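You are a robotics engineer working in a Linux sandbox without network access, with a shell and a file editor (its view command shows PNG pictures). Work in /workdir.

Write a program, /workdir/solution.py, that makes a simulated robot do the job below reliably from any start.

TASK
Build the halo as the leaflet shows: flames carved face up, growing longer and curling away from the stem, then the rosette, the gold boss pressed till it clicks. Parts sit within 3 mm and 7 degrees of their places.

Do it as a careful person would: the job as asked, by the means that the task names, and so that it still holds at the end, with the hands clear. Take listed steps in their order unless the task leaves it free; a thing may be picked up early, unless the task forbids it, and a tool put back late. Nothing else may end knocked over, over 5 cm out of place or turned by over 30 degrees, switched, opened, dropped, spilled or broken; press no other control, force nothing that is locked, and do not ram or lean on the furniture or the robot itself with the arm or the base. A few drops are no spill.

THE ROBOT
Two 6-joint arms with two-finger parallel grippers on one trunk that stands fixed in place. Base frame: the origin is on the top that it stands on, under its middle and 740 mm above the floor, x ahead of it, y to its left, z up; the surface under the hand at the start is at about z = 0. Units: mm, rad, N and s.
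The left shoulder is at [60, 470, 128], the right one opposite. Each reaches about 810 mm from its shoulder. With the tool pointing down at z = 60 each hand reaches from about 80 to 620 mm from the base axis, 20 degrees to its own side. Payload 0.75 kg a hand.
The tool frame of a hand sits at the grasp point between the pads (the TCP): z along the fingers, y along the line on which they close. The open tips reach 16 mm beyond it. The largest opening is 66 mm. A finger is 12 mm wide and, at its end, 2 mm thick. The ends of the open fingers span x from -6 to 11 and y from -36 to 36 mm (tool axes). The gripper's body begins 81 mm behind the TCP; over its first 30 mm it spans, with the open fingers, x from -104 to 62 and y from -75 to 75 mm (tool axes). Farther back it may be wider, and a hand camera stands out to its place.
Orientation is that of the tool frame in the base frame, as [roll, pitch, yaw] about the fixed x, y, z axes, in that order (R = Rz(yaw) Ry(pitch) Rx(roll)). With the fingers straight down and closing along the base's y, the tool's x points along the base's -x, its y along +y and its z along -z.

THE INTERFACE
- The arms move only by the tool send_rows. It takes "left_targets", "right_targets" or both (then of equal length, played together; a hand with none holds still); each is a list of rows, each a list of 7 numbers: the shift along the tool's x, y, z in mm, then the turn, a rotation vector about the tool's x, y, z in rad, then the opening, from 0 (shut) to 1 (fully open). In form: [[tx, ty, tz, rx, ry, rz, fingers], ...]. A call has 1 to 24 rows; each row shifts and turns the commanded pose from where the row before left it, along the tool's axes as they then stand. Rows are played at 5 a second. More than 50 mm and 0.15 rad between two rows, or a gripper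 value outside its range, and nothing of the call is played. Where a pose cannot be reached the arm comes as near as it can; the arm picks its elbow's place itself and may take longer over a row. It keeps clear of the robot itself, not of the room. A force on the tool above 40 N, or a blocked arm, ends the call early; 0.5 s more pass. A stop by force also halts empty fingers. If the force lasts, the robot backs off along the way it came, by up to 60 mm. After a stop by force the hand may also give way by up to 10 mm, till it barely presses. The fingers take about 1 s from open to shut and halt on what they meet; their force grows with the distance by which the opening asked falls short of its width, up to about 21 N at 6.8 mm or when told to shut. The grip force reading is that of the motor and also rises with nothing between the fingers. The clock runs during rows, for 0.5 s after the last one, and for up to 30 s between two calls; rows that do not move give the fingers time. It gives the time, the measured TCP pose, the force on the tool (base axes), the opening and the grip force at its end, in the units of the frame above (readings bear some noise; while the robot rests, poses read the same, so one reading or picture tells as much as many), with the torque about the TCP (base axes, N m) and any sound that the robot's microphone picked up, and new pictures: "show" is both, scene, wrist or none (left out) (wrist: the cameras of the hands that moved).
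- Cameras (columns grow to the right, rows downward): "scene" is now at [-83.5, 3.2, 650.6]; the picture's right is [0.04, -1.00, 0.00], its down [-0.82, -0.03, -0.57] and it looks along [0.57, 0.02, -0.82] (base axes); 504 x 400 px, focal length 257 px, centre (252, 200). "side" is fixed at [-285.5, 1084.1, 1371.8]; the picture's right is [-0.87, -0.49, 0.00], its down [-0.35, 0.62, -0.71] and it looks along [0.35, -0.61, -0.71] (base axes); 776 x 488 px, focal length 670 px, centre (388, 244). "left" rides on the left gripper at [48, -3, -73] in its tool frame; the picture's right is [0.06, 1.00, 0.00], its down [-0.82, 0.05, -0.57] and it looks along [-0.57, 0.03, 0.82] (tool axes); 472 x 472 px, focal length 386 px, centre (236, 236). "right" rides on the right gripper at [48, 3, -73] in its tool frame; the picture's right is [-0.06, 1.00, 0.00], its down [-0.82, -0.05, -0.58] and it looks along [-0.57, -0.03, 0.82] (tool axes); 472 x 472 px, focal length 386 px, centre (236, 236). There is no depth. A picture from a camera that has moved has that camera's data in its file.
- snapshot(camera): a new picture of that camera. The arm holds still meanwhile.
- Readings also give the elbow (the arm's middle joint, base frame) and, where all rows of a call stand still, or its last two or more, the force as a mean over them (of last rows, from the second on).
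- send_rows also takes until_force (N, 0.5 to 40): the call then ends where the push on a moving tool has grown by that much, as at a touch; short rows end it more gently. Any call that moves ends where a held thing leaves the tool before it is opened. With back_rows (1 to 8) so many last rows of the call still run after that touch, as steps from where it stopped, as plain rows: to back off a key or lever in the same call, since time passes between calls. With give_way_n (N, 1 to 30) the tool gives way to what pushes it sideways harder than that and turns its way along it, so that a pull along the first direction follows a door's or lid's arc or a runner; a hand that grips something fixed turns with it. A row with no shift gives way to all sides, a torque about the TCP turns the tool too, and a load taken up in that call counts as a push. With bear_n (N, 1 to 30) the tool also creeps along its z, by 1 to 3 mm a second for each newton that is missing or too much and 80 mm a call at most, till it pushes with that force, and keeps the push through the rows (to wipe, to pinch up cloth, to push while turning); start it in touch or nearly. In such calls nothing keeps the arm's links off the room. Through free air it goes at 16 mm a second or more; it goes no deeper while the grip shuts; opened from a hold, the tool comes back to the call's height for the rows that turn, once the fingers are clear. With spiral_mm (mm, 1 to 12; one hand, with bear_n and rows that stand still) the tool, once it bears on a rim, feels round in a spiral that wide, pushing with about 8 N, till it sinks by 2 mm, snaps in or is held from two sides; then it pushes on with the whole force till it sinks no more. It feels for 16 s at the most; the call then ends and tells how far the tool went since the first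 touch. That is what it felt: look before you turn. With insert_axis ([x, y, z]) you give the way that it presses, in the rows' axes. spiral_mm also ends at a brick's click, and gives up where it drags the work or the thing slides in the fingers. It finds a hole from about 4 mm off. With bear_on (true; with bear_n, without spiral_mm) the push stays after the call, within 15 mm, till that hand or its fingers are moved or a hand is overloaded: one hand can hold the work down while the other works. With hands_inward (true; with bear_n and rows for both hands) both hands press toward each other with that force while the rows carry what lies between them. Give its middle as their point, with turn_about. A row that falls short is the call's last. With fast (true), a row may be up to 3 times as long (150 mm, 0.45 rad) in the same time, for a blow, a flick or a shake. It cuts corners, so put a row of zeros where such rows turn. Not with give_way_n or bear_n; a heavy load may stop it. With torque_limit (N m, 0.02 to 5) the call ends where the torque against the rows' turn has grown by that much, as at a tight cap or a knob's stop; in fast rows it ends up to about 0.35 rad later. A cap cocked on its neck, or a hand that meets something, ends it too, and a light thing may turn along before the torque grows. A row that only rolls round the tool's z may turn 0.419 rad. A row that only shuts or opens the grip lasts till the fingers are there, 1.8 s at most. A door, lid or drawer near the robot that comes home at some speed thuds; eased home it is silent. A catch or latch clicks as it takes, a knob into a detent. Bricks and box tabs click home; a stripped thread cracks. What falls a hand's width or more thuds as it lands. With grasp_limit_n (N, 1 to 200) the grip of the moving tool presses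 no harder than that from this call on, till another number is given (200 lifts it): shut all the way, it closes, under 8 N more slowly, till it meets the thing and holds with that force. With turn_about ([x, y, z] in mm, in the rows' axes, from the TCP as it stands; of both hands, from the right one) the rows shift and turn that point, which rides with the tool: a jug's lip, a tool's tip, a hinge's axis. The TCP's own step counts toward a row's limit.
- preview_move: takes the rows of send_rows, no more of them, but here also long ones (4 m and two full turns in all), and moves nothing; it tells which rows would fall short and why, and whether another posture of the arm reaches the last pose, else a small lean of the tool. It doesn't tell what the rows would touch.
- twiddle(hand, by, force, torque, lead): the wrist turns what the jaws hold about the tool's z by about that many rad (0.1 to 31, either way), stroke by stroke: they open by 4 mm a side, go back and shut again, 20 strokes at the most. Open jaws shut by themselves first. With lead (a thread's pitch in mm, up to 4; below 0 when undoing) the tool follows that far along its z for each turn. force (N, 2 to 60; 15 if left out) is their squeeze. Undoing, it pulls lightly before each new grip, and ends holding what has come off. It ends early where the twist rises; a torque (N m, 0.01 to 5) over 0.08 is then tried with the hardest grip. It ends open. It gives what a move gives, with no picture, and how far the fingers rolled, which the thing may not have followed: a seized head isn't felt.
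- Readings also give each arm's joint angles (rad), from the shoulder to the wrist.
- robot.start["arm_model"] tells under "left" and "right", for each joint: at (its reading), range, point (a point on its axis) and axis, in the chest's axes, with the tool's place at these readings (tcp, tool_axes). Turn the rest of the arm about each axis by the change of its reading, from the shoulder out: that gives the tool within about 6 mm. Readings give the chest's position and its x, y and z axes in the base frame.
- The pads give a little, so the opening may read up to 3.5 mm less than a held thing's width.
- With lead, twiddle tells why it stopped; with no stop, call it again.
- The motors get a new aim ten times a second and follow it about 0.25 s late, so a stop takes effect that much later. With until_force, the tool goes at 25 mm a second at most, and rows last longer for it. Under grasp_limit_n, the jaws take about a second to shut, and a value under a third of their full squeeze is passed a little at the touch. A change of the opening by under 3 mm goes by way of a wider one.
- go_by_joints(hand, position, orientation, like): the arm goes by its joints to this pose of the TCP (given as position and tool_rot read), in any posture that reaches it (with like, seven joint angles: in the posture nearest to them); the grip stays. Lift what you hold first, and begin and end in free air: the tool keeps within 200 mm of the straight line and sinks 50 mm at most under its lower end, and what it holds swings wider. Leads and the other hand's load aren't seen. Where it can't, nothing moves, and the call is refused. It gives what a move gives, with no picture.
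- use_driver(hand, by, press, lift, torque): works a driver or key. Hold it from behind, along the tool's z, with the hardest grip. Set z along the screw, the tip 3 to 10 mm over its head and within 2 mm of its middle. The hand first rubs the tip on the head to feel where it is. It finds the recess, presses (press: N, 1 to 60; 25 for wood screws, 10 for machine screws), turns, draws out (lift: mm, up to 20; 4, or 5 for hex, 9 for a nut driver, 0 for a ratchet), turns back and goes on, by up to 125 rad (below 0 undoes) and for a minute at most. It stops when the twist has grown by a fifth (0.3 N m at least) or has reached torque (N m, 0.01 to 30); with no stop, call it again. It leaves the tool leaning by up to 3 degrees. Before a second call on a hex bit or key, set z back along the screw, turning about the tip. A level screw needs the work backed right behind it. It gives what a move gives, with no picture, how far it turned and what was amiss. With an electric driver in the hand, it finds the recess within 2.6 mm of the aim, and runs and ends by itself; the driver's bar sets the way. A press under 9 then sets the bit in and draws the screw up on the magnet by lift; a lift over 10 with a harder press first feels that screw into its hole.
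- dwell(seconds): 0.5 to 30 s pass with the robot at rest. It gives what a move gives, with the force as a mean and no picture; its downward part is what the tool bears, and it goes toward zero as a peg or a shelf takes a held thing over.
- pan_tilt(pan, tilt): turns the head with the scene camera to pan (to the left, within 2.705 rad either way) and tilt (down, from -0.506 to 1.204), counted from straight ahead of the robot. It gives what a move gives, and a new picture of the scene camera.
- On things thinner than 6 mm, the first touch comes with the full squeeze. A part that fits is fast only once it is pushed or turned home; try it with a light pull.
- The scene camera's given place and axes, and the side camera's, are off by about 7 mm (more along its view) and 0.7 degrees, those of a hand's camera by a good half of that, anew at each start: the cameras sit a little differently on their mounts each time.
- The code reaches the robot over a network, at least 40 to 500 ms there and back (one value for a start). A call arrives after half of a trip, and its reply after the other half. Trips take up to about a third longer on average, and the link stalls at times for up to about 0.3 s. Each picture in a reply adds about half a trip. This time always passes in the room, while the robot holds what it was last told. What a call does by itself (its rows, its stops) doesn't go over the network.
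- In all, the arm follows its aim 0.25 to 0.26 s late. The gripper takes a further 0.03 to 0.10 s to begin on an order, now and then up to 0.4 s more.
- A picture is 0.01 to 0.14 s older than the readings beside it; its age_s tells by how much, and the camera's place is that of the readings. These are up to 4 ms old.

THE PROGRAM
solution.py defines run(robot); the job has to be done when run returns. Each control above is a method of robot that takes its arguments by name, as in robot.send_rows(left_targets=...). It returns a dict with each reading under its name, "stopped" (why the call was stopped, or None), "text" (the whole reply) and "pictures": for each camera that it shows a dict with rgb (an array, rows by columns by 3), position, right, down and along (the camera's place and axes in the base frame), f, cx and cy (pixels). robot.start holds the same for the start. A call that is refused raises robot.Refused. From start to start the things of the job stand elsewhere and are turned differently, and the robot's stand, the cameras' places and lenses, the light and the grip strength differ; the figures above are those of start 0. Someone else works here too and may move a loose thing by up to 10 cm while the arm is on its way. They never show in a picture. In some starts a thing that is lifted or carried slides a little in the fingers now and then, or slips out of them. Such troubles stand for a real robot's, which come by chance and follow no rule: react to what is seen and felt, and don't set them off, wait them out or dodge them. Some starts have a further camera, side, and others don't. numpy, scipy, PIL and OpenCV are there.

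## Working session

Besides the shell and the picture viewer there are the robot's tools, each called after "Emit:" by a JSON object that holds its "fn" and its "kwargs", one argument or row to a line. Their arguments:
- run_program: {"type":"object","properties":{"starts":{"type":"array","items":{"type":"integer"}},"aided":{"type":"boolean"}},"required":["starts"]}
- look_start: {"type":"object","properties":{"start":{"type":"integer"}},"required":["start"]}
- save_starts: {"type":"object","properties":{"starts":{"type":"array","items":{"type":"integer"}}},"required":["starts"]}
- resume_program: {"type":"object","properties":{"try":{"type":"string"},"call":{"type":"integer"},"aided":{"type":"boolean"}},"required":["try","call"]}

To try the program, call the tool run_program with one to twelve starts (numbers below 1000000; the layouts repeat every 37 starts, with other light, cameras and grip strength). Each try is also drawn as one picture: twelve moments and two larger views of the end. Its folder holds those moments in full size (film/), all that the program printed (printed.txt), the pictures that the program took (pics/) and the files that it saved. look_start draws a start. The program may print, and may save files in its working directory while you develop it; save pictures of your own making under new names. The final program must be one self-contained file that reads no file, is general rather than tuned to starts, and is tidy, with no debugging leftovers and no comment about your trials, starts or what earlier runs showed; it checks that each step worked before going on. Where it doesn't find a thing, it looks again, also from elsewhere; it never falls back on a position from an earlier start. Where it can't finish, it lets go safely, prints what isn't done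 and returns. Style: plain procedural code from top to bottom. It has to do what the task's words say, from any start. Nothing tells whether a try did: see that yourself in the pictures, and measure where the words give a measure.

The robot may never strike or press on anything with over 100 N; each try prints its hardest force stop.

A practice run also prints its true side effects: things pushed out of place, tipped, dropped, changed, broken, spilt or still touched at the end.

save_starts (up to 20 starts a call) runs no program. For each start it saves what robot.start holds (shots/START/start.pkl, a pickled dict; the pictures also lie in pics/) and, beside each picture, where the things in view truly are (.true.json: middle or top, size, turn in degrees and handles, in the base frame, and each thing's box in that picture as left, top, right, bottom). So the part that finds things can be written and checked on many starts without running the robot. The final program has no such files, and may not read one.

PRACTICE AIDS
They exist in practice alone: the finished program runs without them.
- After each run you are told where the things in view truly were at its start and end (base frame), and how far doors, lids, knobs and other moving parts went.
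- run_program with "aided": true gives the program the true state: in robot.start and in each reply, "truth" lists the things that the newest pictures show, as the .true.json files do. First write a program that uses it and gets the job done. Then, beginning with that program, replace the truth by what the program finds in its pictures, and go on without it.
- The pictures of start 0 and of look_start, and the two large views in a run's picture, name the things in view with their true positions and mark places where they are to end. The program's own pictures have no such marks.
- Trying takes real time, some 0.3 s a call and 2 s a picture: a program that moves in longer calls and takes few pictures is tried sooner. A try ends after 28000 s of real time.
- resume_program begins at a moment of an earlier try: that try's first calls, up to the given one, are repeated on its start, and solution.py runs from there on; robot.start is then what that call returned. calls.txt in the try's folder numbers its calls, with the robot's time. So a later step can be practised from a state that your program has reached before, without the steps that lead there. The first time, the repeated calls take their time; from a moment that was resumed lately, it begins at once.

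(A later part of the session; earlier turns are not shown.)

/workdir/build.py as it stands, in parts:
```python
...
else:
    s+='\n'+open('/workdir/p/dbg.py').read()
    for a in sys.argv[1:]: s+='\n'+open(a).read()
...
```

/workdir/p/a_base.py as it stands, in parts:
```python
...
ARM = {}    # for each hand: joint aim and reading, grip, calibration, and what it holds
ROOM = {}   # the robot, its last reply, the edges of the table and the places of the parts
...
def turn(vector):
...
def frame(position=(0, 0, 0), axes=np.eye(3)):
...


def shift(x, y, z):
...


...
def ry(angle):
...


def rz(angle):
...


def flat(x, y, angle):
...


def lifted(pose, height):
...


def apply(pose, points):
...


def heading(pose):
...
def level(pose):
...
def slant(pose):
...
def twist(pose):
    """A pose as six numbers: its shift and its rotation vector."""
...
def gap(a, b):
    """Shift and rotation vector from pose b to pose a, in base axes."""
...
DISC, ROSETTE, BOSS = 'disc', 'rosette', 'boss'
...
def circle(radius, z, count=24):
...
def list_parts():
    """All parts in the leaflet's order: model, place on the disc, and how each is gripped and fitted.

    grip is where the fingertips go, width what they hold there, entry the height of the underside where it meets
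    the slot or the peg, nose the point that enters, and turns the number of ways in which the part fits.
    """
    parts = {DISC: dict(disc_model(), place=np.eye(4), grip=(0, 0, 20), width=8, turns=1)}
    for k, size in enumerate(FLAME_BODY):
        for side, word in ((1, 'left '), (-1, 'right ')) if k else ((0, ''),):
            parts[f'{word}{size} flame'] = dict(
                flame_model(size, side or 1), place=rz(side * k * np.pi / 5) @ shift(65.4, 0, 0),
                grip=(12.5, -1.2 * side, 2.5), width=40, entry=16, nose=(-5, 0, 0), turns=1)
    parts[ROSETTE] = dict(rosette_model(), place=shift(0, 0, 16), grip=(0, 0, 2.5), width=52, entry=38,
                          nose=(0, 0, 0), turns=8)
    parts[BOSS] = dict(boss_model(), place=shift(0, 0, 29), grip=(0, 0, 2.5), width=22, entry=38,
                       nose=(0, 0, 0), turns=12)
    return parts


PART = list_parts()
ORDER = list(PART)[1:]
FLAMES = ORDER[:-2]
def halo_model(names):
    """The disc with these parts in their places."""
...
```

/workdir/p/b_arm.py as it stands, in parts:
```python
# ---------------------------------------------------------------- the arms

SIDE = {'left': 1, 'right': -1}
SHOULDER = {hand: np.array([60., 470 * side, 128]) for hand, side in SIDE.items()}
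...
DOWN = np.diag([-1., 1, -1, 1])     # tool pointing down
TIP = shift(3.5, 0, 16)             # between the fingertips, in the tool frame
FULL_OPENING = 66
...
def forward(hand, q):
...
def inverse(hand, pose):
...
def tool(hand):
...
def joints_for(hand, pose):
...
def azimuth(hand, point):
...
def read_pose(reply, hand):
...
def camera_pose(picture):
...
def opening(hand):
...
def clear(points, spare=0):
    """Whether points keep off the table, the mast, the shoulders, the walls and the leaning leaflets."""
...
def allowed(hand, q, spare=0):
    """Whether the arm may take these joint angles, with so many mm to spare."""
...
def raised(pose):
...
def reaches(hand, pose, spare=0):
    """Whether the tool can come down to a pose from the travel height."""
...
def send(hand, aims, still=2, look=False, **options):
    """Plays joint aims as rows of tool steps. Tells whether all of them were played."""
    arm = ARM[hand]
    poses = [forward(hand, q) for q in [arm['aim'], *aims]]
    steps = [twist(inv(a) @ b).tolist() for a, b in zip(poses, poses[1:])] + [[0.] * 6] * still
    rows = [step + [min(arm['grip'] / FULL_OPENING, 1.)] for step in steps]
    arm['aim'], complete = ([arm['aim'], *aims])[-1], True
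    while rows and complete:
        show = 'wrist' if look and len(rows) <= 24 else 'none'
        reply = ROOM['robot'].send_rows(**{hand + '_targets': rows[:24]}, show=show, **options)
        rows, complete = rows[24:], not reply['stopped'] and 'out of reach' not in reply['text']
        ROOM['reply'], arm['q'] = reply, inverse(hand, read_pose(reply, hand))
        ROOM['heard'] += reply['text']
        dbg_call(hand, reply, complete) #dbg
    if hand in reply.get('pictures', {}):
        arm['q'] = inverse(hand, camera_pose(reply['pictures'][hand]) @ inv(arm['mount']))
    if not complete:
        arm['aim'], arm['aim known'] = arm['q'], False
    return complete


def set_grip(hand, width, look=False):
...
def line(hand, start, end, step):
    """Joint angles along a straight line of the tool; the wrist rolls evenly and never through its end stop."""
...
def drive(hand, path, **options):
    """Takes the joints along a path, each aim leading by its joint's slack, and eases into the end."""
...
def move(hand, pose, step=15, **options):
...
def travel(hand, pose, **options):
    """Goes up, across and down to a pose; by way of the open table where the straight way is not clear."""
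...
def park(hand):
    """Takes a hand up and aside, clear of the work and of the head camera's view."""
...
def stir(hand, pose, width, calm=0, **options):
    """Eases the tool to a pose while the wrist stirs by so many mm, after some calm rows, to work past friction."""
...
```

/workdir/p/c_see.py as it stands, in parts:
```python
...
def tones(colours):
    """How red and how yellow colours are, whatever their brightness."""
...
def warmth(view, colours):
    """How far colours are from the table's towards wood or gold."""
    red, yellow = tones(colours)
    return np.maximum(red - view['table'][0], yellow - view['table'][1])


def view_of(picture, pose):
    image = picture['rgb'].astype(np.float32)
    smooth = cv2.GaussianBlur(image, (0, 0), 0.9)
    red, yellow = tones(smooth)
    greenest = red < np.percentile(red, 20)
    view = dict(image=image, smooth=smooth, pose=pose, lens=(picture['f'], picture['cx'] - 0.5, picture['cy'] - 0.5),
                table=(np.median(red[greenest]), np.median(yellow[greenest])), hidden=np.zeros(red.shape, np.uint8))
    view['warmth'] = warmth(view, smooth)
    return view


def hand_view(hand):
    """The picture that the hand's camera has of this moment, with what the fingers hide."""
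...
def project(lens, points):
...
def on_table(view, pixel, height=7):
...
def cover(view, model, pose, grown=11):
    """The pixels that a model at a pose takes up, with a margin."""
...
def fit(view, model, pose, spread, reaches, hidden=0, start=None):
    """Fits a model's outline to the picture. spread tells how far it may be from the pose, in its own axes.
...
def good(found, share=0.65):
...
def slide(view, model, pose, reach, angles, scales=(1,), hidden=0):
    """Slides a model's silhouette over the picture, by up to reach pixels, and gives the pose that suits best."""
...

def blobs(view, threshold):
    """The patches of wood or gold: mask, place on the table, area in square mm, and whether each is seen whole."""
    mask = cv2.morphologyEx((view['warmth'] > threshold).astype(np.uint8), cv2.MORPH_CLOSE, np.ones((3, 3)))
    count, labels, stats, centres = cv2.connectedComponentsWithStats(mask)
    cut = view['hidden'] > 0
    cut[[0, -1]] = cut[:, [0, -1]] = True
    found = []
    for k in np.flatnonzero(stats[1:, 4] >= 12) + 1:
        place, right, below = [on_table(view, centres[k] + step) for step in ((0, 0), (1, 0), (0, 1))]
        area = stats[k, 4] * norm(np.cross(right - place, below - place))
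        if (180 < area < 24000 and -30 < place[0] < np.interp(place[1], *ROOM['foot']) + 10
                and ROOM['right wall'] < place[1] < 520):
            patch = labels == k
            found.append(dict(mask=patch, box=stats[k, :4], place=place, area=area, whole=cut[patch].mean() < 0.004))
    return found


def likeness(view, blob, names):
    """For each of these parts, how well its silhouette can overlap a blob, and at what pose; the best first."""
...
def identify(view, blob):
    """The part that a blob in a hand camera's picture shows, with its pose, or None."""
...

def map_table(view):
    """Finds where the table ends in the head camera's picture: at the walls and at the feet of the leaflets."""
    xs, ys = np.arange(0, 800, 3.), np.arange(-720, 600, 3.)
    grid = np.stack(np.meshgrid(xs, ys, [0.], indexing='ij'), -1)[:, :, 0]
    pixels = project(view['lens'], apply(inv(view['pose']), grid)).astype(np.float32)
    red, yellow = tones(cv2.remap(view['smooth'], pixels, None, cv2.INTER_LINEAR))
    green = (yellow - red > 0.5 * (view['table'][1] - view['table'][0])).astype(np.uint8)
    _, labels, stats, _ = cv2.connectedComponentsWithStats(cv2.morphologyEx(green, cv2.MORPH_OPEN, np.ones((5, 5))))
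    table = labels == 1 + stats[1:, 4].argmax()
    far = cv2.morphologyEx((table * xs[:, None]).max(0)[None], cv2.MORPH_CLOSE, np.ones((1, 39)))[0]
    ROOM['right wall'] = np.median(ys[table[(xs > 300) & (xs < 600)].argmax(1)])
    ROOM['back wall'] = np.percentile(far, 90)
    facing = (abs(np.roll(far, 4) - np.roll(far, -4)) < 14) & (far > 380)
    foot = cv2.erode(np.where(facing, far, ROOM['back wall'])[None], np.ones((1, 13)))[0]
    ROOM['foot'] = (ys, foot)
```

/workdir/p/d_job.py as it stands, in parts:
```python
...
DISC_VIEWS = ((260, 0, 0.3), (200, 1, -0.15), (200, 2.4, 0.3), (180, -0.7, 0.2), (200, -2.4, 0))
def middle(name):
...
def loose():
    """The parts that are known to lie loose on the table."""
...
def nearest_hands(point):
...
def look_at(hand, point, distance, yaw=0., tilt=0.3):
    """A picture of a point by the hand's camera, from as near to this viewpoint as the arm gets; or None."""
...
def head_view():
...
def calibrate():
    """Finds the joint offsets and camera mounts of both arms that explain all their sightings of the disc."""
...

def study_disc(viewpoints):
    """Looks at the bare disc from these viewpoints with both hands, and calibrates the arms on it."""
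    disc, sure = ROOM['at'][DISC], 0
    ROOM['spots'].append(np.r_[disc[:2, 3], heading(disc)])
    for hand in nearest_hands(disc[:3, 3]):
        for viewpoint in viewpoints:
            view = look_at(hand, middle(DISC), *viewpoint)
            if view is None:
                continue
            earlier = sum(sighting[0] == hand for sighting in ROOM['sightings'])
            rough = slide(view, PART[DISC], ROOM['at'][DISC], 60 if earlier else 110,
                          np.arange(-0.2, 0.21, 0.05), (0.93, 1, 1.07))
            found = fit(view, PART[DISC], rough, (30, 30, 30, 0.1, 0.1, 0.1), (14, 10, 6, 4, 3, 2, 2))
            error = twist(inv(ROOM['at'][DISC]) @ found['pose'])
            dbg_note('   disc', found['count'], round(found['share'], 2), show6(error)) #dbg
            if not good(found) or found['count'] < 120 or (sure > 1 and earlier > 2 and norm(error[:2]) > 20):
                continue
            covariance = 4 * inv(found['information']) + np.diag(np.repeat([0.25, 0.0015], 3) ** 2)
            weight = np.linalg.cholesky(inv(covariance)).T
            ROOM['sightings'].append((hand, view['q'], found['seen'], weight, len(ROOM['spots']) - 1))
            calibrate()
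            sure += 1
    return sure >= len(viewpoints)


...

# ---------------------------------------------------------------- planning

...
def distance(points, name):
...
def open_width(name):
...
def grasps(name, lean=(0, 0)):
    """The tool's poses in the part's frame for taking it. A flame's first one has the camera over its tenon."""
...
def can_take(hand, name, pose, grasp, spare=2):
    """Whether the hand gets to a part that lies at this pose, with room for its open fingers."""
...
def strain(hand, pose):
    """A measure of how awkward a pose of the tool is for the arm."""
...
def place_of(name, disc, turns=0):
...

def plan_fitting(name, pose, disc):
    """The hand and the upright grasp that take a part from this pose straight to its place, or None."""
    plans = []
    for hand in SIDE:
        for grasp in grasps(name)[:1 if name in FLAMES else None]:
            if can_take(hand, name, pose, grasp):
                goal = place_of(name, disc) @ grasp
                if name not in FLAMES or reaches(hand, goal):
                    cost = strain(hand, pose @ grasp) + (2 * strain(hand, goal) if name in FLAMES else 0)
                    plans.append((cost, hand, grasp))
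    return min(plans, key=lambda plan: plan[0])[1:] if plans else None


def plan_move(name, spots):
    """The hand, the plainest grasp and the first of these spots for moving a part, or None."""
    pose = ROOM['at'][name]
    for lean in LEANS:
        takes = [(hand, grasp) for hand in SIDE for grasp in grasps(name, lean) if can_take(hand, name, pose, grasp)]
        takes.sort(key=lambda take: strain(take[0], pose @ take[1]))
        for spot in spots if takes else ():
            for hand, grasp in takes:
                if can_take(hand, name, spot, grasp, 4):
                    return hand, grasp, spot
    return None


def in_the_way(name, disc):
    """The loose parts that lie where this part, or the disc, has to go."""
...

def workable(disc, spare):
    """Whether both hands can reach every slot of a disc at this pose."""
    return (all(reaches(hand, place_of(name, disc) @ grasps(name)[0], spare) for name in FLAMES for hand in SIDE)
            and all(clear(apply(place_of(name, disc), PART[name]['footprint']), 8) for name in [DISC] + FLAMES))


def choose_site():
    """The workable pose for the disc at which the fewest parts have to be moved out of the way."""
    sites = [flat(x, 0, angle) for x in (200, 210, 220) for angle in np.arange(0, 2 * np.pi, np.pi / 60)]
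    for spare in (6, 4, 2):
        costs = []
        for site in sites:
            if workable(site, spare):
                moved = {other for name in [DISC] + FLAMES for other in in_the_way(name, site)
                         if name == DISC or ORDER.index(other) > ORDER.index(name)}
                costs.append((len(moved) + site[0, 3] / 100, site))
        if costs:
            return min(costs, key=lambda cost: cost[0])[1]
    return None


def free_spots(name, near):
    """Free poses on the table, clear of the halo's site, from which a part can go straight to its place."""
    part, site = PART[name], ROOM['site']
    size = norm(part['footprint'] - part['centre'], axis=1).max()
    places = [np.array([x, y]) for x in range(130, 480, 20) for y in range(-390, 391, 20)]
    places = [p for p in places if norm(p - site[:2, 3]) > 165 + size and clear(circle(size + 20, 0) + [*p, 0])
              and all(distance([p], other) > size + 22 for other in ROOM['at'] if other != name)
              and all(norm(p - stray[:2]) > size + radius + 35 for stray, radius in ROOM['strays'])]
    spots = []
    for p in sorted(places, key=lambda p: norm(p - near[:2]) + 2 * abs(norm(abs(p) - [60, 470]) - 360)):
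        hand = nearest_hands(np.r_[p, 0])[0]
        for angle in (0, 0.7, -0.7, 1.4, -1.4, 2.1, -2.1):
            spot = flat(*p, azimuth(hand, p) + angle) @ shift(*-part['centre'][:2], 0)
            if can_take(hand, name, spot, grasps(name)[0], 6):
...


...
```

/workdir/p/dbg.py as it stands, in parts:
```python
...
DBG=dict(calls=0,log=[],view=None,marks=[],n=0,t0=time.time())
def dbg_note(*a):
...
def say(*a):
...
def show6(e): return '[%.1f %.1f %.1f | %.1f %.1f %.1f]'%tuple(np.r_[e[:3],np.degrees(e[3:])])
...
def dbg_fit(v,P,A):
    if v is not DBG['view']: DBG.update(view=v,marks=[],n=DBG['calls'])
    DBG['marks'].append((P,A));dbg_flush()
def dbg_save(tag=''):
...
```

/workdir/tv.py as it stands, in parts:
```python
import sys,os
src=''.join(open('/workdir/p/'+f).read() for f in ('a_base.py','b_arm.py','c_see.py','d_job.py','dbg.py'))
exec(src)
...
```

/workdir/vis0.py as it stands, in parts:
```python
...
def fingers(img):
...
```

View /workdir/v/b.png

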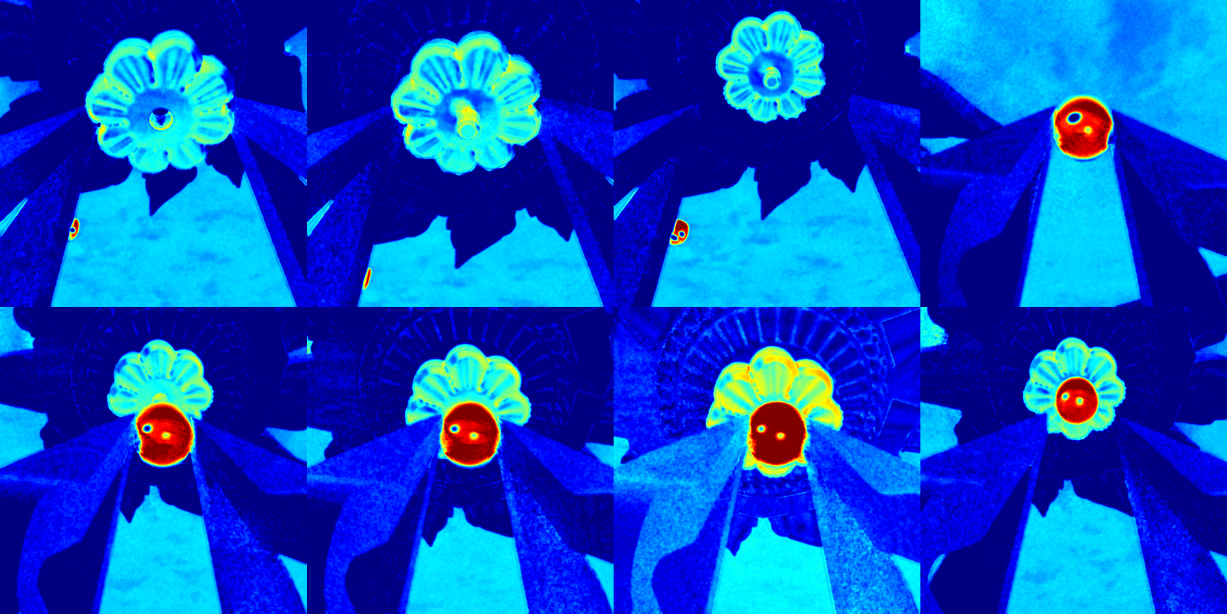

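```bash
cd /workdir && cp -r p p_old20 && python3 - <<'E'
import re
def sub(f,a,b):
    s=open(f).read();assert s.count(a)==1,(f,a,s.count(a));open(f,'w').write(s.replace(a,b))
f='p/c_see.py'
sub(f,'''    """How far colours are from the table's towards wood or gold."""
    red, yellow = tones(colours)
    return np.maximum(red - view['table'][0], yellow - view['table'][1])
''','''    """How far colours are from the table's towards those of the part sought; any part's, if none is."""
    red, yellow = [tone - table for tone, table in zip(tones(colours), view['table'])]
    if view['sought'] == ROSETTE:
        return 1.25 * yellow - np.maximum(red - 0.27, 0)
    if view['sought'] == BOSS:
        return yellow - 0.6 * np.maximum(red, 0)
    return np.maximum(red, yellow)


def tuned(view, name):
    """The same view, with the colours of this part standing out."""
    view = dict(view, sought=name)
    return dict(view, warmth=warmth(view, view['smooth']))
''')
sub(f,'''    greenest = red < np.percentile(red, 20)
''','''    greenest = red < min(np.percentile(red, 20), np.percentile(red, 2) + 0.04)
''')
sub(f,'''    view['warmth'] = warmth(view, smooth)
    return view
''','''    return tuned(view, None)
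''')
sub(f,'''def blobs(view, threshold):
    """The patches of wood or gold: mask, place on the table, area in square mm, and whether each is seen whole."""
    mask = cv2.morphologyEx((view['warmth'] > threshold).astype(np.uint8), cv2.MORPH_CLOSE, np.ones((3, 3)))
''','''def blobs(view, threshold, known=0):
    """The patches of wood or gold: mask, place on the table, area in square mm, and whether each is seen whole."""
    mask = cv2.morphologyEx((view['warmth'] > threshold).astype(np.uint8), cv2.MORPH_CLOSE, np.ones((3, 3))) & ~known
''')
sub(f,'''def map_table(view):''','''def make_out(view, name, known):
    """The pose of a part that touches or leans on the known ones, or None."""
    part, results = PART[name], []
    for blob in blobs(view, 0.17, known):
        if blob['whole'] and 0.35 < blob['area'] / part['area'] < 2.4:
            angles = np.arange(0, 2 * np.pi / part['turns'] - 0.01, np.pi / 24)
            for sector in np.array_split(angles, 4):
                rough = slide(view, part, frame(blob['place'] - part['centre']), 35, sector, hidden=known)
                found = fit(view, part, rough, (8, 8, 8, 0.15, 0.15, 0.15), (10, 8, 5, 3, 2, 2), known)
                mask = cover(view, part, found['pose'], 1) > known
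                overlap = (mask & blob['mask']).sum() / (mask | blob['mask']).sum()
                dbg_note('   make out', name, round(overlap, 2), round(found['share'], 2), found['count'], show6(twist(found['pose']))) #dbg
                if overlap > 0.8 and good(found, 0.75) and -8 < found['pose'][2, 3] < 35:
                    results.append((overlap + found['share'], found['pose']))
    return max(results, key=lambda result: result[0])[1] if results else None


def map_table(view):''')
f='p/b_arm.py'
sub(f,'''        ROOM['heard'] += reply['text']
''','''        ROOM['clicked'] |= 'click' in reply['text']
''')
f='p/a_base.py'
sub(f,"grip=(0, 0, 2.5), width=22","grip=(0, 0, 3.5), width=22")
s=open('p/d_job.py').read()
def cut(a,b):
    i=s.index(a);j=s.index(b,i);return s[i:j]
head=cut('# ------','def study_disc')
planning_a=cut('# ---------------------------------------------------------------- planning','def plan_fitting')
plan_move=cut('def plan_move','def workable')
open('p/d_find.py','w').write(head+'''def measure_halo(hand, viewpoint=DISC_VIEWS[0], reach=60):
    """Looks at the halo, as far as it is built, from a viewpoint. Gives the fit with the arm's angles, or None."""
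    view = look_at(hand, middle(DISC), *viewpoint)
    if view is None:
        return None
    model = halo_model([name for name in ROOM['fitted'] if name in FLAMES])
    rough = slide(view, model, ROOM['at'][DISC], reach, np.arange(-0.2, 0.21, 0.05), (0.93, 1, 1.07))
    found = fit(view, model, rough, (30, 30, 30, 0.1, 0.1, 0.1), (14, 10, 6, 4, 3, 2, 2))
    dbg_note('   disc', found['count'], round(found['share'], 2), show6(twist(inv(ROOM['at'][DISC]) @ found['pose']))) #dbg
    return dict(found, q=view['q']) if good(found) and found['count'] >= 120 else None


def study_disc(viewpoints):
    """Looks at the bare disc from these viewpoints with both hands, and calibrates the arms on it."""
    disc, sure = ROOM['at'][DISC], 0
    ROOM['spots'].append(np.r_[disc[:2, 3], heading(disc)])
    for hand in nearest_hands(disc[:3, 3]):
        for viewpoint in viewpoints:
            earlier = sum(sighting[0] == hand for sighting in ROOM['sightings'])
            found = measure_halo(hand, viewpoint, 60 if earlier else 110)
            if found is None or (sure > 1 and earlier > 2 and norm(gap(found['pose'], ROOM['at'][DISC])[:2]) > 20):
                continue
            covariance = 4 * inv(found['information']) + np.diag(np.repeat([0.25, 0.0015], 3) ** 2)
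            weight = np.linalg.cholesky(inv(covariance)).T
            ROOM['sightings'].append((hand, found['q'], found['seen'], weight, len(ROOM['spots']) - 1))
            calibrate()
            sure += 1
    return sure >= len(viewpoints)


def move_halo(disc):
    ROOM['at'].update({name: place_of(name, disc) for name in [DISC] + ROOM['fitted']})


def pinpoint_halo():
    """Measures the halo's pose with a hand's camera, from near where it is thought to be."""
    for viewpoint in DISC_VIEWS[:2]:
        for hand in nearest_hands(middle(DISC)):
            found = measure_halo(hand, viewpoint)
            if found is not None:
                move_halo(level(found['pose']))
                return True
    return False


def spot_halo(view):
    """The halo's rough pose in the head camera's picture, or None."""
    if DISC not in ROOM['at']:
        matches = [match for threshold in (0.17, 0.13, 0.22) for blob in blobs(view, threshold)
                   for match in likeness(view, blob, [DISC]) if match[0] > 0.65]
        return max(matches, key=lambda match: match[0])[2] if matches else None
    model, disc = halo_model(ROOM['fitted']), ROOM['at'][DISC]
    near = (10, (-0.1, -0.05, 0, 0.05, 0.1))
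    for searches in ([near], [(55, np.arange(-3.1, 3.1, 0.1)), near]):
        rough = disc
        for reach, angles in searches:
            rough = slide(view, model, rough, reach, angles)
            place = on_table(view, project(view['lens'], (inv(view['pose']) @ rough)[:3, 3]), 0)
            rough = flat(place[0], place[1], heading(rough))
        if norm(gap(rough, disc)[:3]) < 12:
            break
    return rough


def find_disc():
    """Finds the bare disc with the head camera, and calibrates the arms and the head camera on it."""
    for _ in range(3):
        rough = spot_halo(head_view())
        if rough is not None:
            ROOM['at'][DISC] = rough
            if study_disc(DISC_VIEWS):
                ROOM['head error'] = frame(gap(ROOM['at'][DISC], rough)[:3]) @ ROOM['head error']
                return True
            del ROOM['at'][DISC]
    return False


def forget(name):
    """Notes that a part no longer lies where it did."""
    ROOM['last'][name] = ROOM['at'].pop(name)


def resting(pose):
    """A measured pose put flat on the table, unless the part clearly leans on something."""
    return level(pose) if slant(pose) < 0.1 else pose


def explained(place):
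    """Whether a patch seen at this place is a known part."""
    return any(norm((middle(name) - place)[:2]) < (45 if name == DISC else 17) for name in ROOM['at'])


def others_in(view, name):
    """The pixels taken up by all known parts but this one."""
    mask = np.zeros_like(view['hidden'])
    for other, pose in ROOM['at'].items():
        if other != name and norm((middle(other) - view['pose'][:3, 3])[:2]) < 280:
            mask |= cover(view, PART[other], pose, 13)
    return mask


def background(view, name):
    """The view tuned to a part, and the pixels against which its outline cannot be told."""
    return tuned(view, name), 0 if name in (ROSETTE, BOSS) else others_in(view, name)


def inspect(place):
    """Looks down on a place and notes every loose part that is in full view, and any that was lost there."""
    views = (look_at(hand, place, 260) for hand in nearest_hands(place))
    view, told = next((view for view in views if view is not None), None), [DISC, *ROOM['fitted']]
    if view is None:
        return
    for threshold in (0.17, 0.26):
        for blob in blobs(view, threshold):
            if blob['whole'] and not explained(blob['place']) and norm((blob['place'] - place)[:2]) < 220:
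                name, pose = identify(view, blob) or (DISC, None)
                if name not in told:
                    ROOM['at'][name] = level(pose)
                    told.append(name)
                    dbg_note('   found', name, show6(twist(pose))) #dbg
    for name in [name for name in ROOM['last'] if name not in ROOM['at']]:
        tuned_view, known = background(view, name)
        pose = make_out(tuned_view, name, known)
        if pose is not None:
            ROOM['at'][name] = resting(pose)
            say('made out', name, show6(twist(pose))) #dbg


def survey(wanted):
    """Brings the places of the halo and the parts up to date. Sweeps the table if one of those wanted is missing."""
    view = head_view()
    rough = spot_halo(view)
    if rough is None:
        return False
    error = gap(rough, ROOM['at'].get(DISC, shift(0, 0, 99)))
    dbg_note('   head sees halo', show6(error)) #dbg
    if norm(error[:3]) > 12 or abs(error[5]) > 0.15:
        say('halo moved', show6(error)) #dbg
        move_halo(rough)
        pinpoint_halo()
    patches = [blob for blob in blobs(view, 0.17, cover(view, halo_model(ROOM['fitted']), rough, 7))]
    for blob in sorted(patches, key=lambda blob: blob['place'][1]):
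        familiar = any(norm(blob['place'] - stray) < 15 for stray, _ in ROOM['strays'])
        if not explained(blob['place']) and not familiar and blob['area'] < 7000:
            inspect(blob['place'])
    ROOM['strays'] = [(blob['place'], np.sqrt(blob['area'] / 3)) for blob in patches if not explained(blob['place'])]
    places = ([ROOM['last'][name][:3, 3] for name in wanted if name in ROOM['last']] + [middle(DISC)]
              + [stray for stray, _ in ROOM['strays']]
              + [np.array([x, y, 7.]) for y in (-400, -240, -80, 80, 240, 400) for x in (150, 320, 490)])
    for place in places:
        if any(name not in ROOM['at'] for name in wanted):
            say('sweep', place, [name for name in wanted if name not in ROOM['at']]) #dbg
            inspect(place)
    return all(name in ROOM['at'] for name in wanted)


def sight(hand, name):
    """Measures a loose part from close by, near where it is thought to lie. Gives its pose, or None."""
    view, part, pose = hand_view(hand), PART[name], ROOM['at'][name]
    hidden, tilt = others_in(view, name), 0.01 + 0.3 * slant(pose)
    if pose[2, 3] > 5:
        view, hidden = background(view, name)
    rough = slide(view, part, pose, 60, np.arange(-0.15, 0.16, 0.05), hidden=hidden)
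    found = fit(view, part, pose, (15, 15, 1.5 + 20 * slant(pose), tilt, tilt, 0.2), (10, 8, 5, 3, 2, 2), hidden, rough)
    dbg_note('   sight', name, found['count'], round(found['share'], 2), show6(twist(inv(pose) @ found['pose']))) #dbg
    return found['pose'] if good(found) else None


''')
open('p/e_plan.py','w').write(planning_a+'''def easiest_turns(hand, name, grasp, disc):
    """Of the ways in which a held part fits, the one that suits the arm best."""
    return min(range(PART[name]['turns']), key=lambda turns: strain(hand, place_of(name, disc, turns) @ grasp))


def plan_fitting(name, pose, disc):
    """The hand and the upright grasp that take a part from this pose straight to its place, or None."""
    plans = []
    for hand in SIDE:
        takes = [grasp for grasp in grasps(name)[:1 if name in FLAMES else None] if can_take(hand, name, pose, grasp)]
        if takes:
            grasp = min(takes, key=lambda grasp: strain(hand, pose @ grasp))
            goal = place_of(name, disc, easiest_turns(hand, name, grasp, disc)) @ grasp
            if reaches(hand, goal):
                plans.append((strain(hand, pose @ grasp) + 2 * strain(hand, goal), hand, grasp))
    return min(plans, key=lambda plan: plan[0])[1:] if plans else None


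'''+plan_move+'''def workable(disc, spare, hands=2):
    """Whether so many hands can reach each empty slot of a disc at this pose, and its flame has room there."""
    empty = [name for name in FLAMES if name not in ROOM['fitted']]
    return (all(sum(reaches(hand, place_of(name, disc) @ grasps(name)[0], spare) for hand in SIDE) >= hands
                for name in empty)
            and all(clear(apply(place_of(name, disc), PART[name]['footprint']), spare + 4) for name in [DISC] + empty))


'''+cut('def choose_site','def free_spots')+'''def room_at(point, name):
    """How far a point of the table is from the nearest thing other than this part."""
    return min([distance([point], other) for other in ROOM['at'] if other != name]
               + [norm(point - stray[:2]) - radius - 13 for stray, radius in ROOM['strays']])


def free_spots(name):
    """Free poses on the table, clear of the halo's site, from which a part can go straight to its place."""
    part, site, near = PART[name], ROOM['site'], middle(name)[:2]
    size = norm(part['footprint'] - part['centre'], axis=1).max()
    places = [np.array([x, y]) for x in range(130, 480, 20) for y in range(-390, 391, 20)]
    spots = []
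    for p in sorted(places, key=lambda p: norm(p - near) + 2 * abs(norm(abs(p) - [60, 470]) - 360)):
        if (len(spots) < 120 and norm(p - site[:2, 3]) > 165 + size and clear(circle(size + 20, 0) + [*p, 0])
                and room_at(p, name) > size + 22):
            for hand in nearest_hands(np.r_[p, 0]):
                for angle in (0, 0.7, -0.7, 1.4, -1.4, 2.1, -2.1):
                    spot = flat(*p, azimuth(hand, p) + angle) @ shift(*-part['centre'][:2], 0)
                    if (can_take(hand, name, spot, grasps(name)[0], 6)
                            and (name not in FLAMES or reaches(hand, place_of(name, site) @ grasps(name)[0]))):
                        spots.append(spot)
    return spots


''')
E
cat > p/f_job.py <<'E'
# ---------------------------------------------------------------- handling

def holds(hand, name):
    return ARM[hand]['hold'] is not None and -6 < opening(hand) - PART[name]['width'] < 7


def pivot(hand):
    """How far the held part has tipped in the fingers."""
    return slant(ARM[hand]['grasp'] @ ARM[hand]['hold'])


def check_hold(hand, name):
    """Measures how the part sits in the fingers. Tells whether it is there."""
    if not holds(hand, name):
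        return False
    (view, hidden), part = background(hand_view(hand), name), PART[name]
    expected = tool(hand) @ ARM[hand]['hold']
    spread = (3, 3, 2, 0.05, 0.07, 0.08) if name in FLAMES else (3, 2, 1, 0.02, 0.02 if name == BOSS else 0.06, 0.06)
    found = fit(view, part, expected, spread, (16, 12, 8, 5, 3, 2, 2), hidden)
    if not good(found, 0.8):
        rough = slide(view, part, expected, 50, np.arange(-0.2, 0.21, 0.05), hidden=hidden)
        again = fit(view, part, rough, 2 * np.array(spread), (20, 16, 12, 8, 5, 3, 2, 2), hidden)
        found = max(found, again, key=lambda result: result['count'])
    dbg_note('   hold', found['count'], round(found['share'], 2), show6(twist(inv(expected) @ found['pose'])), 'vs grasp', show6(twist(ARM[hand]['grasp'] @ inv(tool(hand)) @ found['pose']))) #dbg
    if good(found, 0.55):
        ARM[hand]['hold'] = inv(tool(hand)) @ found['pose']
    return good(found, 0.55)


def let_go(hand, name, room=8, look=False):
    """Opens the fingers by so much more than the part's width and lifts them straight off it."""
    arm = ARM[hand]
    set_grip(hand, min(max(opening(hand) + 2, PART[name]['width']) + room, FULL_OPENING))
    arm['hold'] = None
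    above = joints_for(hand, lifted(tool(hand), 18))
    path = line(hand, arm['q'], above, 4) + line(hand, above, joints_for(hand, lifted(tool(hand), 45)), 14)
    drive(hand, path, look=look)


def take(hand, name, grasp):
    """Comes down on a part, looking on the way, and shuts the fingers on it. Tells whether they hold it."""
    arm = ARM[hand]
    say('pick', name, hand, show6(twist(grasp @ DOWN))) #dbg
    arm['grip'] = open_width(name)
    travel(hand, lifted(ROOM['at'][name] @ grasp, 30), look=True, still=3)
    for _ in range(3):
        pose = sight(hand, name)
        if pose is None:
            forget(name)
            return False
        ROOM['at'][name] = resting(pose)
        pose = frame(pose[:3, 3], resting(pose)[:3, :3])
        if not can_take(hand, name, pose, grasp, -1):
            return False
        error = gap(tool(hand), pose @ grasp)
        if norm(error[:2]) < 6 and norm(error[3:]) < 0.1:
            break
        move(hand, lifted(pose @ grasp, 30), look=True, still=3)
    forget(name)
    if not move(hand, pose @ grasp, 6) or norm(gap(tool(hand) @ TIP, pose @ grasp @ TIP)[:3]) > 6:
        move(hand, lifted(tool(hand), 45))
        return False
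    set_grip(hand, 0)
    arm.update(hold=inv(tool(hand)) @ pose, grasp=grasp, part=name)
    if not holds(hand, name):
        let_go(hand, name)
    return holds(hand, name)


def pick(hand, name, grasp):
    """Takes a part and lifts it. Tells whether it is in the fingers and was measured there."""
    if not take(hand, name, grasp):
        return False
    move(hand, lifted(tool(hand), 35), 10, look=True)
    if check_hold(hand, name):
        return True
    put_back(hand)
    ROOM['at'].pop(name, None)
    return False


def put(hand, name, spot):
    """Lays the held part down at a spot; the table levels it. Tells whether it got there."""
    arm = ARM[hand]
    say('put', name, hand, show6(twist(spot))) #dbg
    if holds(hand, name):
        travel(hand, raised(spot @ arm['grasp']), look=True)
        check_hold(hand, name)
    if not holds(hand, name):
        arm['hold'] = None
        return False
    held = level(spot @ arm['grasp'] @ arm['hold'])
    pose = spot @ inv(held) @ spot @ arm['grasp']
    if not reaches(hand, pose):
        pose, spot = spot @ arm['grasp'], held
    move(hand, pose, 8)
    let_go(hand, name)
    ROOM['at'][name] = spot
    return True


def put_back(hand):
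    """Lays what the hand holds down where it was taken from, or on a free spot if it leant on something there."""
    name = ARM[hand]['part']
    spots = [ROOM['last'][name]]
    if spots[0][2, 3] != 0:
        spots = [spot for spot in free_spots(name, spots[0]) if can_take(hand, name, spot, ARM[hand]['grasp'])] + spots
    put(hand, name, spots[0])


def fingertip_poses(point):
    """The hands and tool poses that put the shut fingertips on a point, the easiest first."""
    for lean in (0, 0.2, -0.2, 0.4, -0.4, 0.6):
        for hand in nearest_hands(point):
            for yaw in (0, 0.8, -0.8, 1.6, -1.6):
                pose = frame(point) @ rz(azimuth(hand, point)) @ ry(-lean) @ rz(yaw) @ DOWN @ inv(TIP)
                if reaches(hand, pose):
                    yield hand, pose


def nudge(name):
    """Drags a part that the fingers cannot get round into the open, with the fingertips on its top."""
    top = apply(ROOM['at'][name], [*PART[name]['centre'][:2], 14])
    steps = [step for step in circle(40, 0, 16) if clear(apply(ROOM['at'][name], PART[name]['footprint']) + step)]
    steps.sort(key=lambda step: -min(room_at((top + step)[:2], name), 60)
               + 0.3 * abs(min(norm((top + step - shoulder)[:2]) for shoulder in SHOULDER.values()) - 360))
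    for step in steps:
        for hand, pose in fingertip_poses(top):
            if reaches(hand, frame(step) @ pose):
                say('nudge', name, hand, step) #dbg
                ARM[hand]['grip'] = 0
                travel(hand, lifted(pose, 15), still=4)
                move(hand, lifted(pose, -8), 4)
                move(hand, lifted(frame(step) @ pose, -8), 4)
                move(hand, lifted(frame(step) @ pose, 35), 6, still=0)
                return forget(name)
    return None


def set_aside(name):
    """Moves a part to a free spot from which it can be fitted later."""
    plan = plan_move(name, free_spots(name, ROOM['at'][name]))
    if plan is None:
        nudge(name)
    elif pick(plan[0], name, plan[1]):
        put(plan[0], name, plan[2])


# ---------------------------------------------------------------- fitting

MOST_BIAS = np.array([4, 4, 5, 0.02, 0.02, 0.02])


def see_halo(hand, name, wide=False):
    """Measures the disc past the part that is being fitted, and updates the places of all that is on it."""
    view, disc, hold = hand_view(hand), ROOM['at'][DISC], ARM[hand]['hold']
    hidden = cover(view, PART[name], place_of(name, disc) if hold is None else tool(hand) @ hold, 13)
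    for other in loose():
        hidden |= cover(view, PART[other], ROOM['at'][other], 13)
    model = halo_model([other for other in ROOM['fitted'] if other in FLAMES and other != name])
    starts = [None] + [slide(view, model, disc, 30, (-0.06, -0.03, 0, 0.03, 0.06), hidden=hidden)] * wide if wide else [None]
    found = max((fit(view, model, disc, (4, 4, 0.4, 0.003, 0.003, 0.05), (12, 8, 6, 4, 3, 2, 2), hidden, start)
                 for start in starts), key=lambda result: result['count'])
    dbg_note('   halo', found['count'], round(found['share'], 2), show6(twist(inv(disc) @ found['pose'])), show6(twist(found['pose']))) #dbg
    if good(found, 0.55):
        move_halo(level(found['pose']))
    return good(found, 0.55)


def nose_of(hand, name):
    """The pose of the point of the held part that enters its slot or takes the peg."""
    return tool(hand) @ ARM[hand]['hold'] @ frame(PART[name]['nose'])


def feel_home(hand, name, turns):
    """Lets the held part down under a light load, stirring, for as long as it sinks. Gives its nose's height."""
    arm, part = ARM[hand], PART[name]
    entry, home, nose = part['entry'], part['place'][2, 3], frame(part['nose'])
    bias, height, stalls = np.zeros(6), entry + 4, 0
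    for step in range(24):
        aloft, inside = step < 2, height < entry - 2.5
        goal = level(place_of(name, ROOM['at'][DISC], turns)) @ nose
        if name in FLAMES:
            goal = goal @ shift(-0.1 if height > entry - 1 else -0.5, 0, 0)
        target = lifted(goal, entry + 3.5 if aloft else min(height, entry) - (4.5 if inside else 2.7))
        aim = frame(target[:3, 3] + bias[:3], turn(bias[3:]) @ target[:3, :3]) @ inv(arm['hold'] @ nose)
        if not allowed(hand, joints_for(hand, aim), -4):
            break
        complete = stir(hand, aim, 1.6, calm=8 * (step == 2), look=step > 0)
        if not holds(hand, name):
            return np.inf
        if step > 0:
            check_hold(hand, name)
            see_halo(hand, name)
        error = gap(target, nose_of(hand, name))
        gains = [0.5, 0.5, 0.5, 0.3, 0.3, 0.3] if aloft else [0.3 * (not inside)] * 2 + [0] * 4
        bias = (bias + error * gains).clip(-MOST_BIAS, MOST_BIAS)
        sunk, height = height - nose_of(hand, name)[2, 3], nose_of(hand, name)[2, 3]
        dbg_note('   off', step, show6(twist(inv(level(place_of(name, ROOM['at'][DISC], turns)) @ nose) @ nose_of(hand, name))), 'bias', show6(bias), 'grasp', show6(twist(arm['grasp'] @ arm['hold']))) #dbg
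        stalls = 0 if aloft or sunk > 0.7 else stalls + 1
        tipped = pivot(hand) > (0.4 if height < entry - 4 else 0.26)
        if height < home + 1.5 or stalls > (1 if inside else 3) or tipped or not complete:
            break
    return height


def insert(hand, name):
    """Brings the held part into its slot, or over the peg. Tells whether it is in far enough to be let go."""
    arm, part = ARM[hand], PART[name]
    turns = easiest_turns(hand, name, arm['grasp'], ROOM['at'][DISC])
    for _ in range(3):
        say('insert', name, hand) #dbg
        goal = level(place_of(name, ROOM['at'][DISC], turns))
        travel(hand, lifted(goal, 60 if name in FLAMES else 68) @ arm['grasp'], look=True, still=3)
        if not (check_hold(hand, name) and see_halo(hand, name, wide=True)) or pivot(hand) > 0.18:
            return False
        pose = level(place_of(name, ROOM['at'][DISC], turns)) @ inv(arm['hold'])
        if not reaches(hand, lifted(pose, part['place'][2, 3]), -3):
            return False
        move(hand, lifted(pose, part['entry'] + 8), 8, still=0)
        height = feel_home(hand, name, turns)
        if not holds(hand, name) or height < part['entry'] - 4:
            return holds(hand, name)
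        move(hand, lifted(tool(hand), 20), 3, still=0)
    return False


def straighten(hand):
    """Uses the flame just fitted as a handle to slide the halo back onto its site."""
    error = gap(ROOM['site'], ROOM['at'][DISC])
    if 4 < norm(error[:2]) + 150 * abs(error[5]) < 40:
        change = ROOM['site'] @ inv(ROOM['at'][DISC])
        if allowed(hand, joints_for(hand, change @ tool(hand)), -2):
            say('straighten', show6(error)) #dbg
            stir(hand, change @ tool(hand), 0.5)
            move_halo(ROOM['site'])


def press_to_click(hand):
    """Bears down harder and harder until the boss clicks or the push is as hard as is safe, then eases off."""
    arm = ARM[hand]
    start, resting_force = arm['aim'], ROOM['reply'][hand + '_wrist_force'][2]
    for depth in range(6, 67, 6):
        aim = inverse(hand, lifted(forward(hand, start), -depth))
        complete = send(hand, line(hand, arm['aim'], aim, 2), still=3)
        say('bear', depth, ROOM['clicked'], (tool(hand) @ TIP)[:3, 3], ROOM['reply'][hand + '_wrist_force']) #dbg
        if ROOM['clicked'] or not complete or ROOM['reply'][hand + '_wrist_force'][2] > 32:
            break
    send(hand, line(hand, arm['aim'], start, 6))


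def seating(hand, name):
    """How much too high a part stands in its place, as the hand's camera sees it; None if it is not seen there."""
    (view, hidden), place = background(hand_view(hand), name), place_of(name, ROOM['at'][DISC])
    spread = (2, 2, 4, 0.06, 0.08, 0.06) if name in FLAMES else (1, 1, 4, 0.03, 0.03, 0.1)
    found = fit(view, PART[name], place, spread, (16, 12, 8, 5, 3, 2, 2), hidden)
    error = twist(inv(place) @ found['pose'])
    say('seated', name, found['count'], round(found['share'], 2), show6(error)) #dbg
    in_place = good(found, 0.55) and norm(error[:2]) < 4 and (abs(error[5]) < 0.1 or name == BOSS)
    return error[2] if in_place else None


def press(hand, name, pose, depth):
    """Presses with shut fingers from a pose of the tool, aiming this much lower, and comes up again."""
    ARM[hand]['grip'] = 0
    travel(hand, lifted(pose, 30), look=True, still=5)
    before = ROOM['at'][DISC]
    see_halo(hand, name)
    pose = ROOM['at'][DISC] @ inv(before) @ pose
    move(hand, lifted(pose, 8), 8, still=0)
    if name == BOSS:
        stir(hand, lifted(pose, -2), 1.2, calm=4)
        press_to_click(hand)
    else:
        move(hand, lifted(pose, -depth), 2, still=4)
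    say('pressed', name, show6(gap(tool(hand), pose))) #dbg
    move(hand, lifted(pose, 25), 4, still=0)


def seat(hand, name):
    """Presses a part that stands proud, or the boss till it clicks, with the hand above it. Tells if it is home."""
    for depth in (8, 14, 20, None):
        see_halo(hand, name, wide=True)
        height = seating(hand, name)
        done = ROOM['clicked'] if name == BOSS else height is not None and height < (1.3 if depth else 2.5)
        if done or height is None or depth is None:
            return done
        above, place = tool(hand), place_of(name, ROOM['at'][DISC])
        if name in FLAMES:
            pose = place @ shift(-7, 0, 16) @ DOWN
        else:
            top = (0, 0, 17) if name == BOSS else (0, 11, 12)
            pose = frame(place[:3, 3]) @ rz(heading(above @ DOWN)) @ frame(top) @ DOWN
        press(hand, name, pose @ inv(TIP), depth)
        ARM[hand]['grip'] = open_width(name)
        move(hand, above, look=True, still=5)


def fit_part(hand, name):
    """Fits the held part, lets go of it and checks it. Tells whether it is home."""
    ROOM['clicked'] = False
    if not insert(hand, name):
        put_back(hand)
        return False
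    if name in FLAMES and nose_of(hand, name)[2, 3] < 6:
        straighten(hand)
    if name == BOSS and not ROOM['clicked']:
        press_to_click(hand)
    let_go(hand, name, 3.5 if name in FLAMES else 5, look=True)
    return seat(hand, name)


# ---------------------------------------------------------------- the job

def set_out_disc():
    """Brings the disc to where both hands reach all its slots, moving aside what lies there."""
    site = ROOM['site'] = choose_site()
    if site is None:
        return False
    say('site', show6(twist(ROOM['site']))) #dbg
    for _ in range(20):
        if not survey(PART):
            continue
        disc, blockers = ROOM['at'][DISC], in_the_way(DISC, site)
        if norm(gap(disc, site)[:3]) < 15 and workable(disc, 1):
            study_disc(DISC_VIEWS[1:])
            ROOM['site'] = ROOM['at'][DISC]
            return True
        if blockers:
            set_aside(blockers[0])
            continue
        turned = [site @ rz(side * k * np.pi / 6) for k in range(1, 7) for side in (1, -1)]
        plan = plan_move(DISC, [site]) or plan_move(DISC, [spot for spot in turned if not in_the_way(DISC, spot)])
        if plan is None:
            return False
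        hand, grasp, spot = plan
        if pick(hand, DISC, grasp) and put(hand, DISC, spot):
            pinpoint_halo()
    return False


def slide_halo_back():
    """Slides the halo back to its site by the peg, after clearing the way."""
    disc, site = ROOM['at'][DISC], ROOM['site']
    blockers = [other for pose in (site, frame(gap(disc, site)[:3] / 2) @ site)
                for name in [DISC] + ROOM['fitted'] for other in in_the_way(name, pose)]
    plan = plan_move(DISC, [site])
    if blockers:
        set_aside(blockers[0])
    elif plan is not None:
        hand, grasp, _ = plan
        say('slide halo', hand) #dbg
        if take(hand, DISC, grasp):
            move(hand, site @ inv(level(tool(hand) @ ARM[hand]['hold'])) @ tool(hand), 5)
            let_go(hand, DISC)
            disc = site
        move_halo(disc)
        pinpoint_halo()


def add(name):
    """Fits one part to the halo, clearing its way and trying again where a step fails."""
    misses = 0
    for _ in range(14):
        if not survey([name]):
            misses += 1
            if misses == 2:
                return False
            continue
        disc = ROOM['at'][DISC]
        if name in FLAMES and not workable(disc, 0, hands=1):
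            slide_halo_back()
            continue
        if norm(gap(disc, ROOM['site'])[:3]) > 25:
            ROOM['site'] = disc
        blockers, plan = in_the_way(name, disc), plan_fitting(name, ROOM['at'][name], disc)
        if blockers or plan is None:
            set_aside((blockers + [name])[0])
        elif pick(plan[0], name, plan[1]) and fit_part(plan[0], name):
            ROOM['fitted'].append(name)
            move_halo(ROOM['at'][DISC])
            return True
    return False


def review():
    """Looks the halo over with both hands, presses down what has risen, and gives the parts that are not home."""
    doubtful = list(ROOM['fitted'])
    for hand in SIDE:
        if doubtful and look_at(hand, ROOM['at'][DISC][:3, 3], 230) is not None and see_halo(hand, BOSS, wide=True):
            heights = {name: seating(hand, name) for name in doubtful}
            doubtful = [name for name, height in heights.items() if height is None or height > 2]
    amiss = []
    for name in doubtful:
        plan = plan_looking(name)
        ARM[plan[0]]['grip'] = open_width(name)
        travel(*plan, look=True, still=3)
        if not seat(plan[0], name):
            amiss.append(name)
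    return amiss


def plan_looking(name):
    """The hand and the tool's pose just above a fitted part that suit the arm best."""
    poses = [lifted(place_of(name, ROOM['at'][DISC]) @ grasp, 45) for grasp in grasps(name)[:1 if name in FLAMES else None]]
    return min(((hand, pose) for hand in SIDE for pose in poses),
               key=lambda plan: strain(*plan) + 10 * (not reaches(*plan)))


def begin(robot):
    ROOM.update(robot=robot, reply=robot.start, at={}, last={}, fitted=[], strays=[], sightings=[], spots=[],
                clicked=False)
    ROOM['head error'] = np.eye(4)
    for hand in SIDE:
        pose = read_pose(robot.start, hand)
        q = inverse(hand, pose)
        ARM[hand] = dict(aim=q, q=q, grip=FULL_OPENING, hold=None, parked=False, calibration=np.zeros(12),
                         mount=inv(pose) @ camera_pose(robot.start['pictures'][hand]))
        ARM[hand]['aim known'] = False
    picture = robot.start['pictures']['scene']
    map_table(view_of(picture, camera_pose(picture)))


def build():
    """Builds the halo in the leaflet's order. Gives the parts that are not home."""
    if not (find_disc() and survey(PART) and set_out_disc()):
        return ORDER
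    dbg_save('disc set') #dbg
    for name in ORDER:
        if not add(name):
            return ORDER[ORDER.index(name):]
        dbg_save(name + ' done') #dbg
    return review()


def run(robot):
    begin(robot)
    try:
        amiss = build()
    except robot.Refused as refusal:
        print('A move was refused:', refusal)
        amiss = [name for name in ORDER if name not in ROOM['fitted']]
    for hand in SIDE:
        if ARM[hand]['hold'] is not None:
            put_back(hand)
    for hand in SIDE:
        if not ARM[hand]['parked']:
            park(hand)
    print('Not done: ' + ', '.join(amiss) if amiss else 'The halo is built and the boss has clicked.')
    dbg_end() #dbg
E
rm p/d_job.py
python3 - <<'E'
import os
os.chdir('/workdir')
def sub(f,a,b):
    s=open(f).read();assert s.count(a)==1,(f,a,s.count(a));open(f,'w').write(s.replace(a,b))
sub('p/e_plan.py',"def free_spots(name):","def free_spots(name, pose):")
sub('p/e_plan.py',"ROOM['site'], middle(name)[:2]","ROOM['site'], pose[:2, 3]")
sub('build.py',"'d_job.py'","'d_find.py','e_plan.py','f_job.py'")
sub('tv.py',"'d_job.py'","'d_find.py','e_plan.py','f_job.py'")
sub('p/f_job.py',"""    starts = [None] + [slide(view, model, disc, 30, (-0.06, -0.03, 0, 0.03, 0.06), hidden=hidden)] * wide if wide else [None]
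""","""    starts = [None, slide(view, model, disc, 30, (-0.06, -0.03, 0, 0.03, 0.06), hidden=hidden)] if wide else [None]
""")
open('p/dbg.py','a').write('''def dbg_end():
    say('END real %.0f s cpu %.0f s'%(time.time()-DBG['t0'],time.process_time()))
''')
sub('p/dbg.py',"    if v is not DBG['view']:","    if DBG['view'] is None or v['image'] is not DBG['view']['image']:")
E
python3 build.py && wc -l solution.py; cat tp.py
```

```text
1523 solution.py
import tv
from tv import *
import time
G=vars(tv)
ev=[]
def fpick(hand,name,grasp):
    t=np.degrees(slant(grasp@DOWN));ev.append(name[:9]+':'+hand[0]+(' lean%d'%t if t>1 else ''));ROOM['left']=ROOM['at'].pop(name);return True
def fput(hand,name,spot): ev[-1]+='>%d,%d'%tuple(spot[:2,3]);ROOM['at'][name]=spot;return True
def finsert(hand,name): ev.pop();return True
def fnudge(name): ev.append('NUDGE '+name);raise StopIteration
G.update(say=lambda *a:0,pick=fpick,put=fput,insert=finsert,let_go=lambda *a,**k:0,seated=lambda *a:True,survey=lambda w:True,study_disc=lambda v:True,dbg_save=lambda *a:0)
if 'nudge' not in sys.argv: G['nudge']=fnudge
for st in [int(a) for a in sys.argv[1:] if a.isdigit()] or range(37):
    t0=time.time();s,v=setup(st);P=places(st);ev.clear()
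    ROOM.update(at={n:T for n,T in P.items() if n in PART},fitted=[],strays=[(T[:3,3],90 if 'roof' in n else 20) for n,T in P.items() if n in('lantern roof','bud finial')])
    try:
        ok=set_out_disc()
        for n in ORDER[:-1]: ok=ok and (n not in P or add(n))
        if ok and BOSS in P: add(BOSS)
    except StopIteration: ok=False
    print(st,ok,'%.0fs'%(time.time()-t0),round(np.degrees(heading(ROOM['site']))),ev,flush=True)
```

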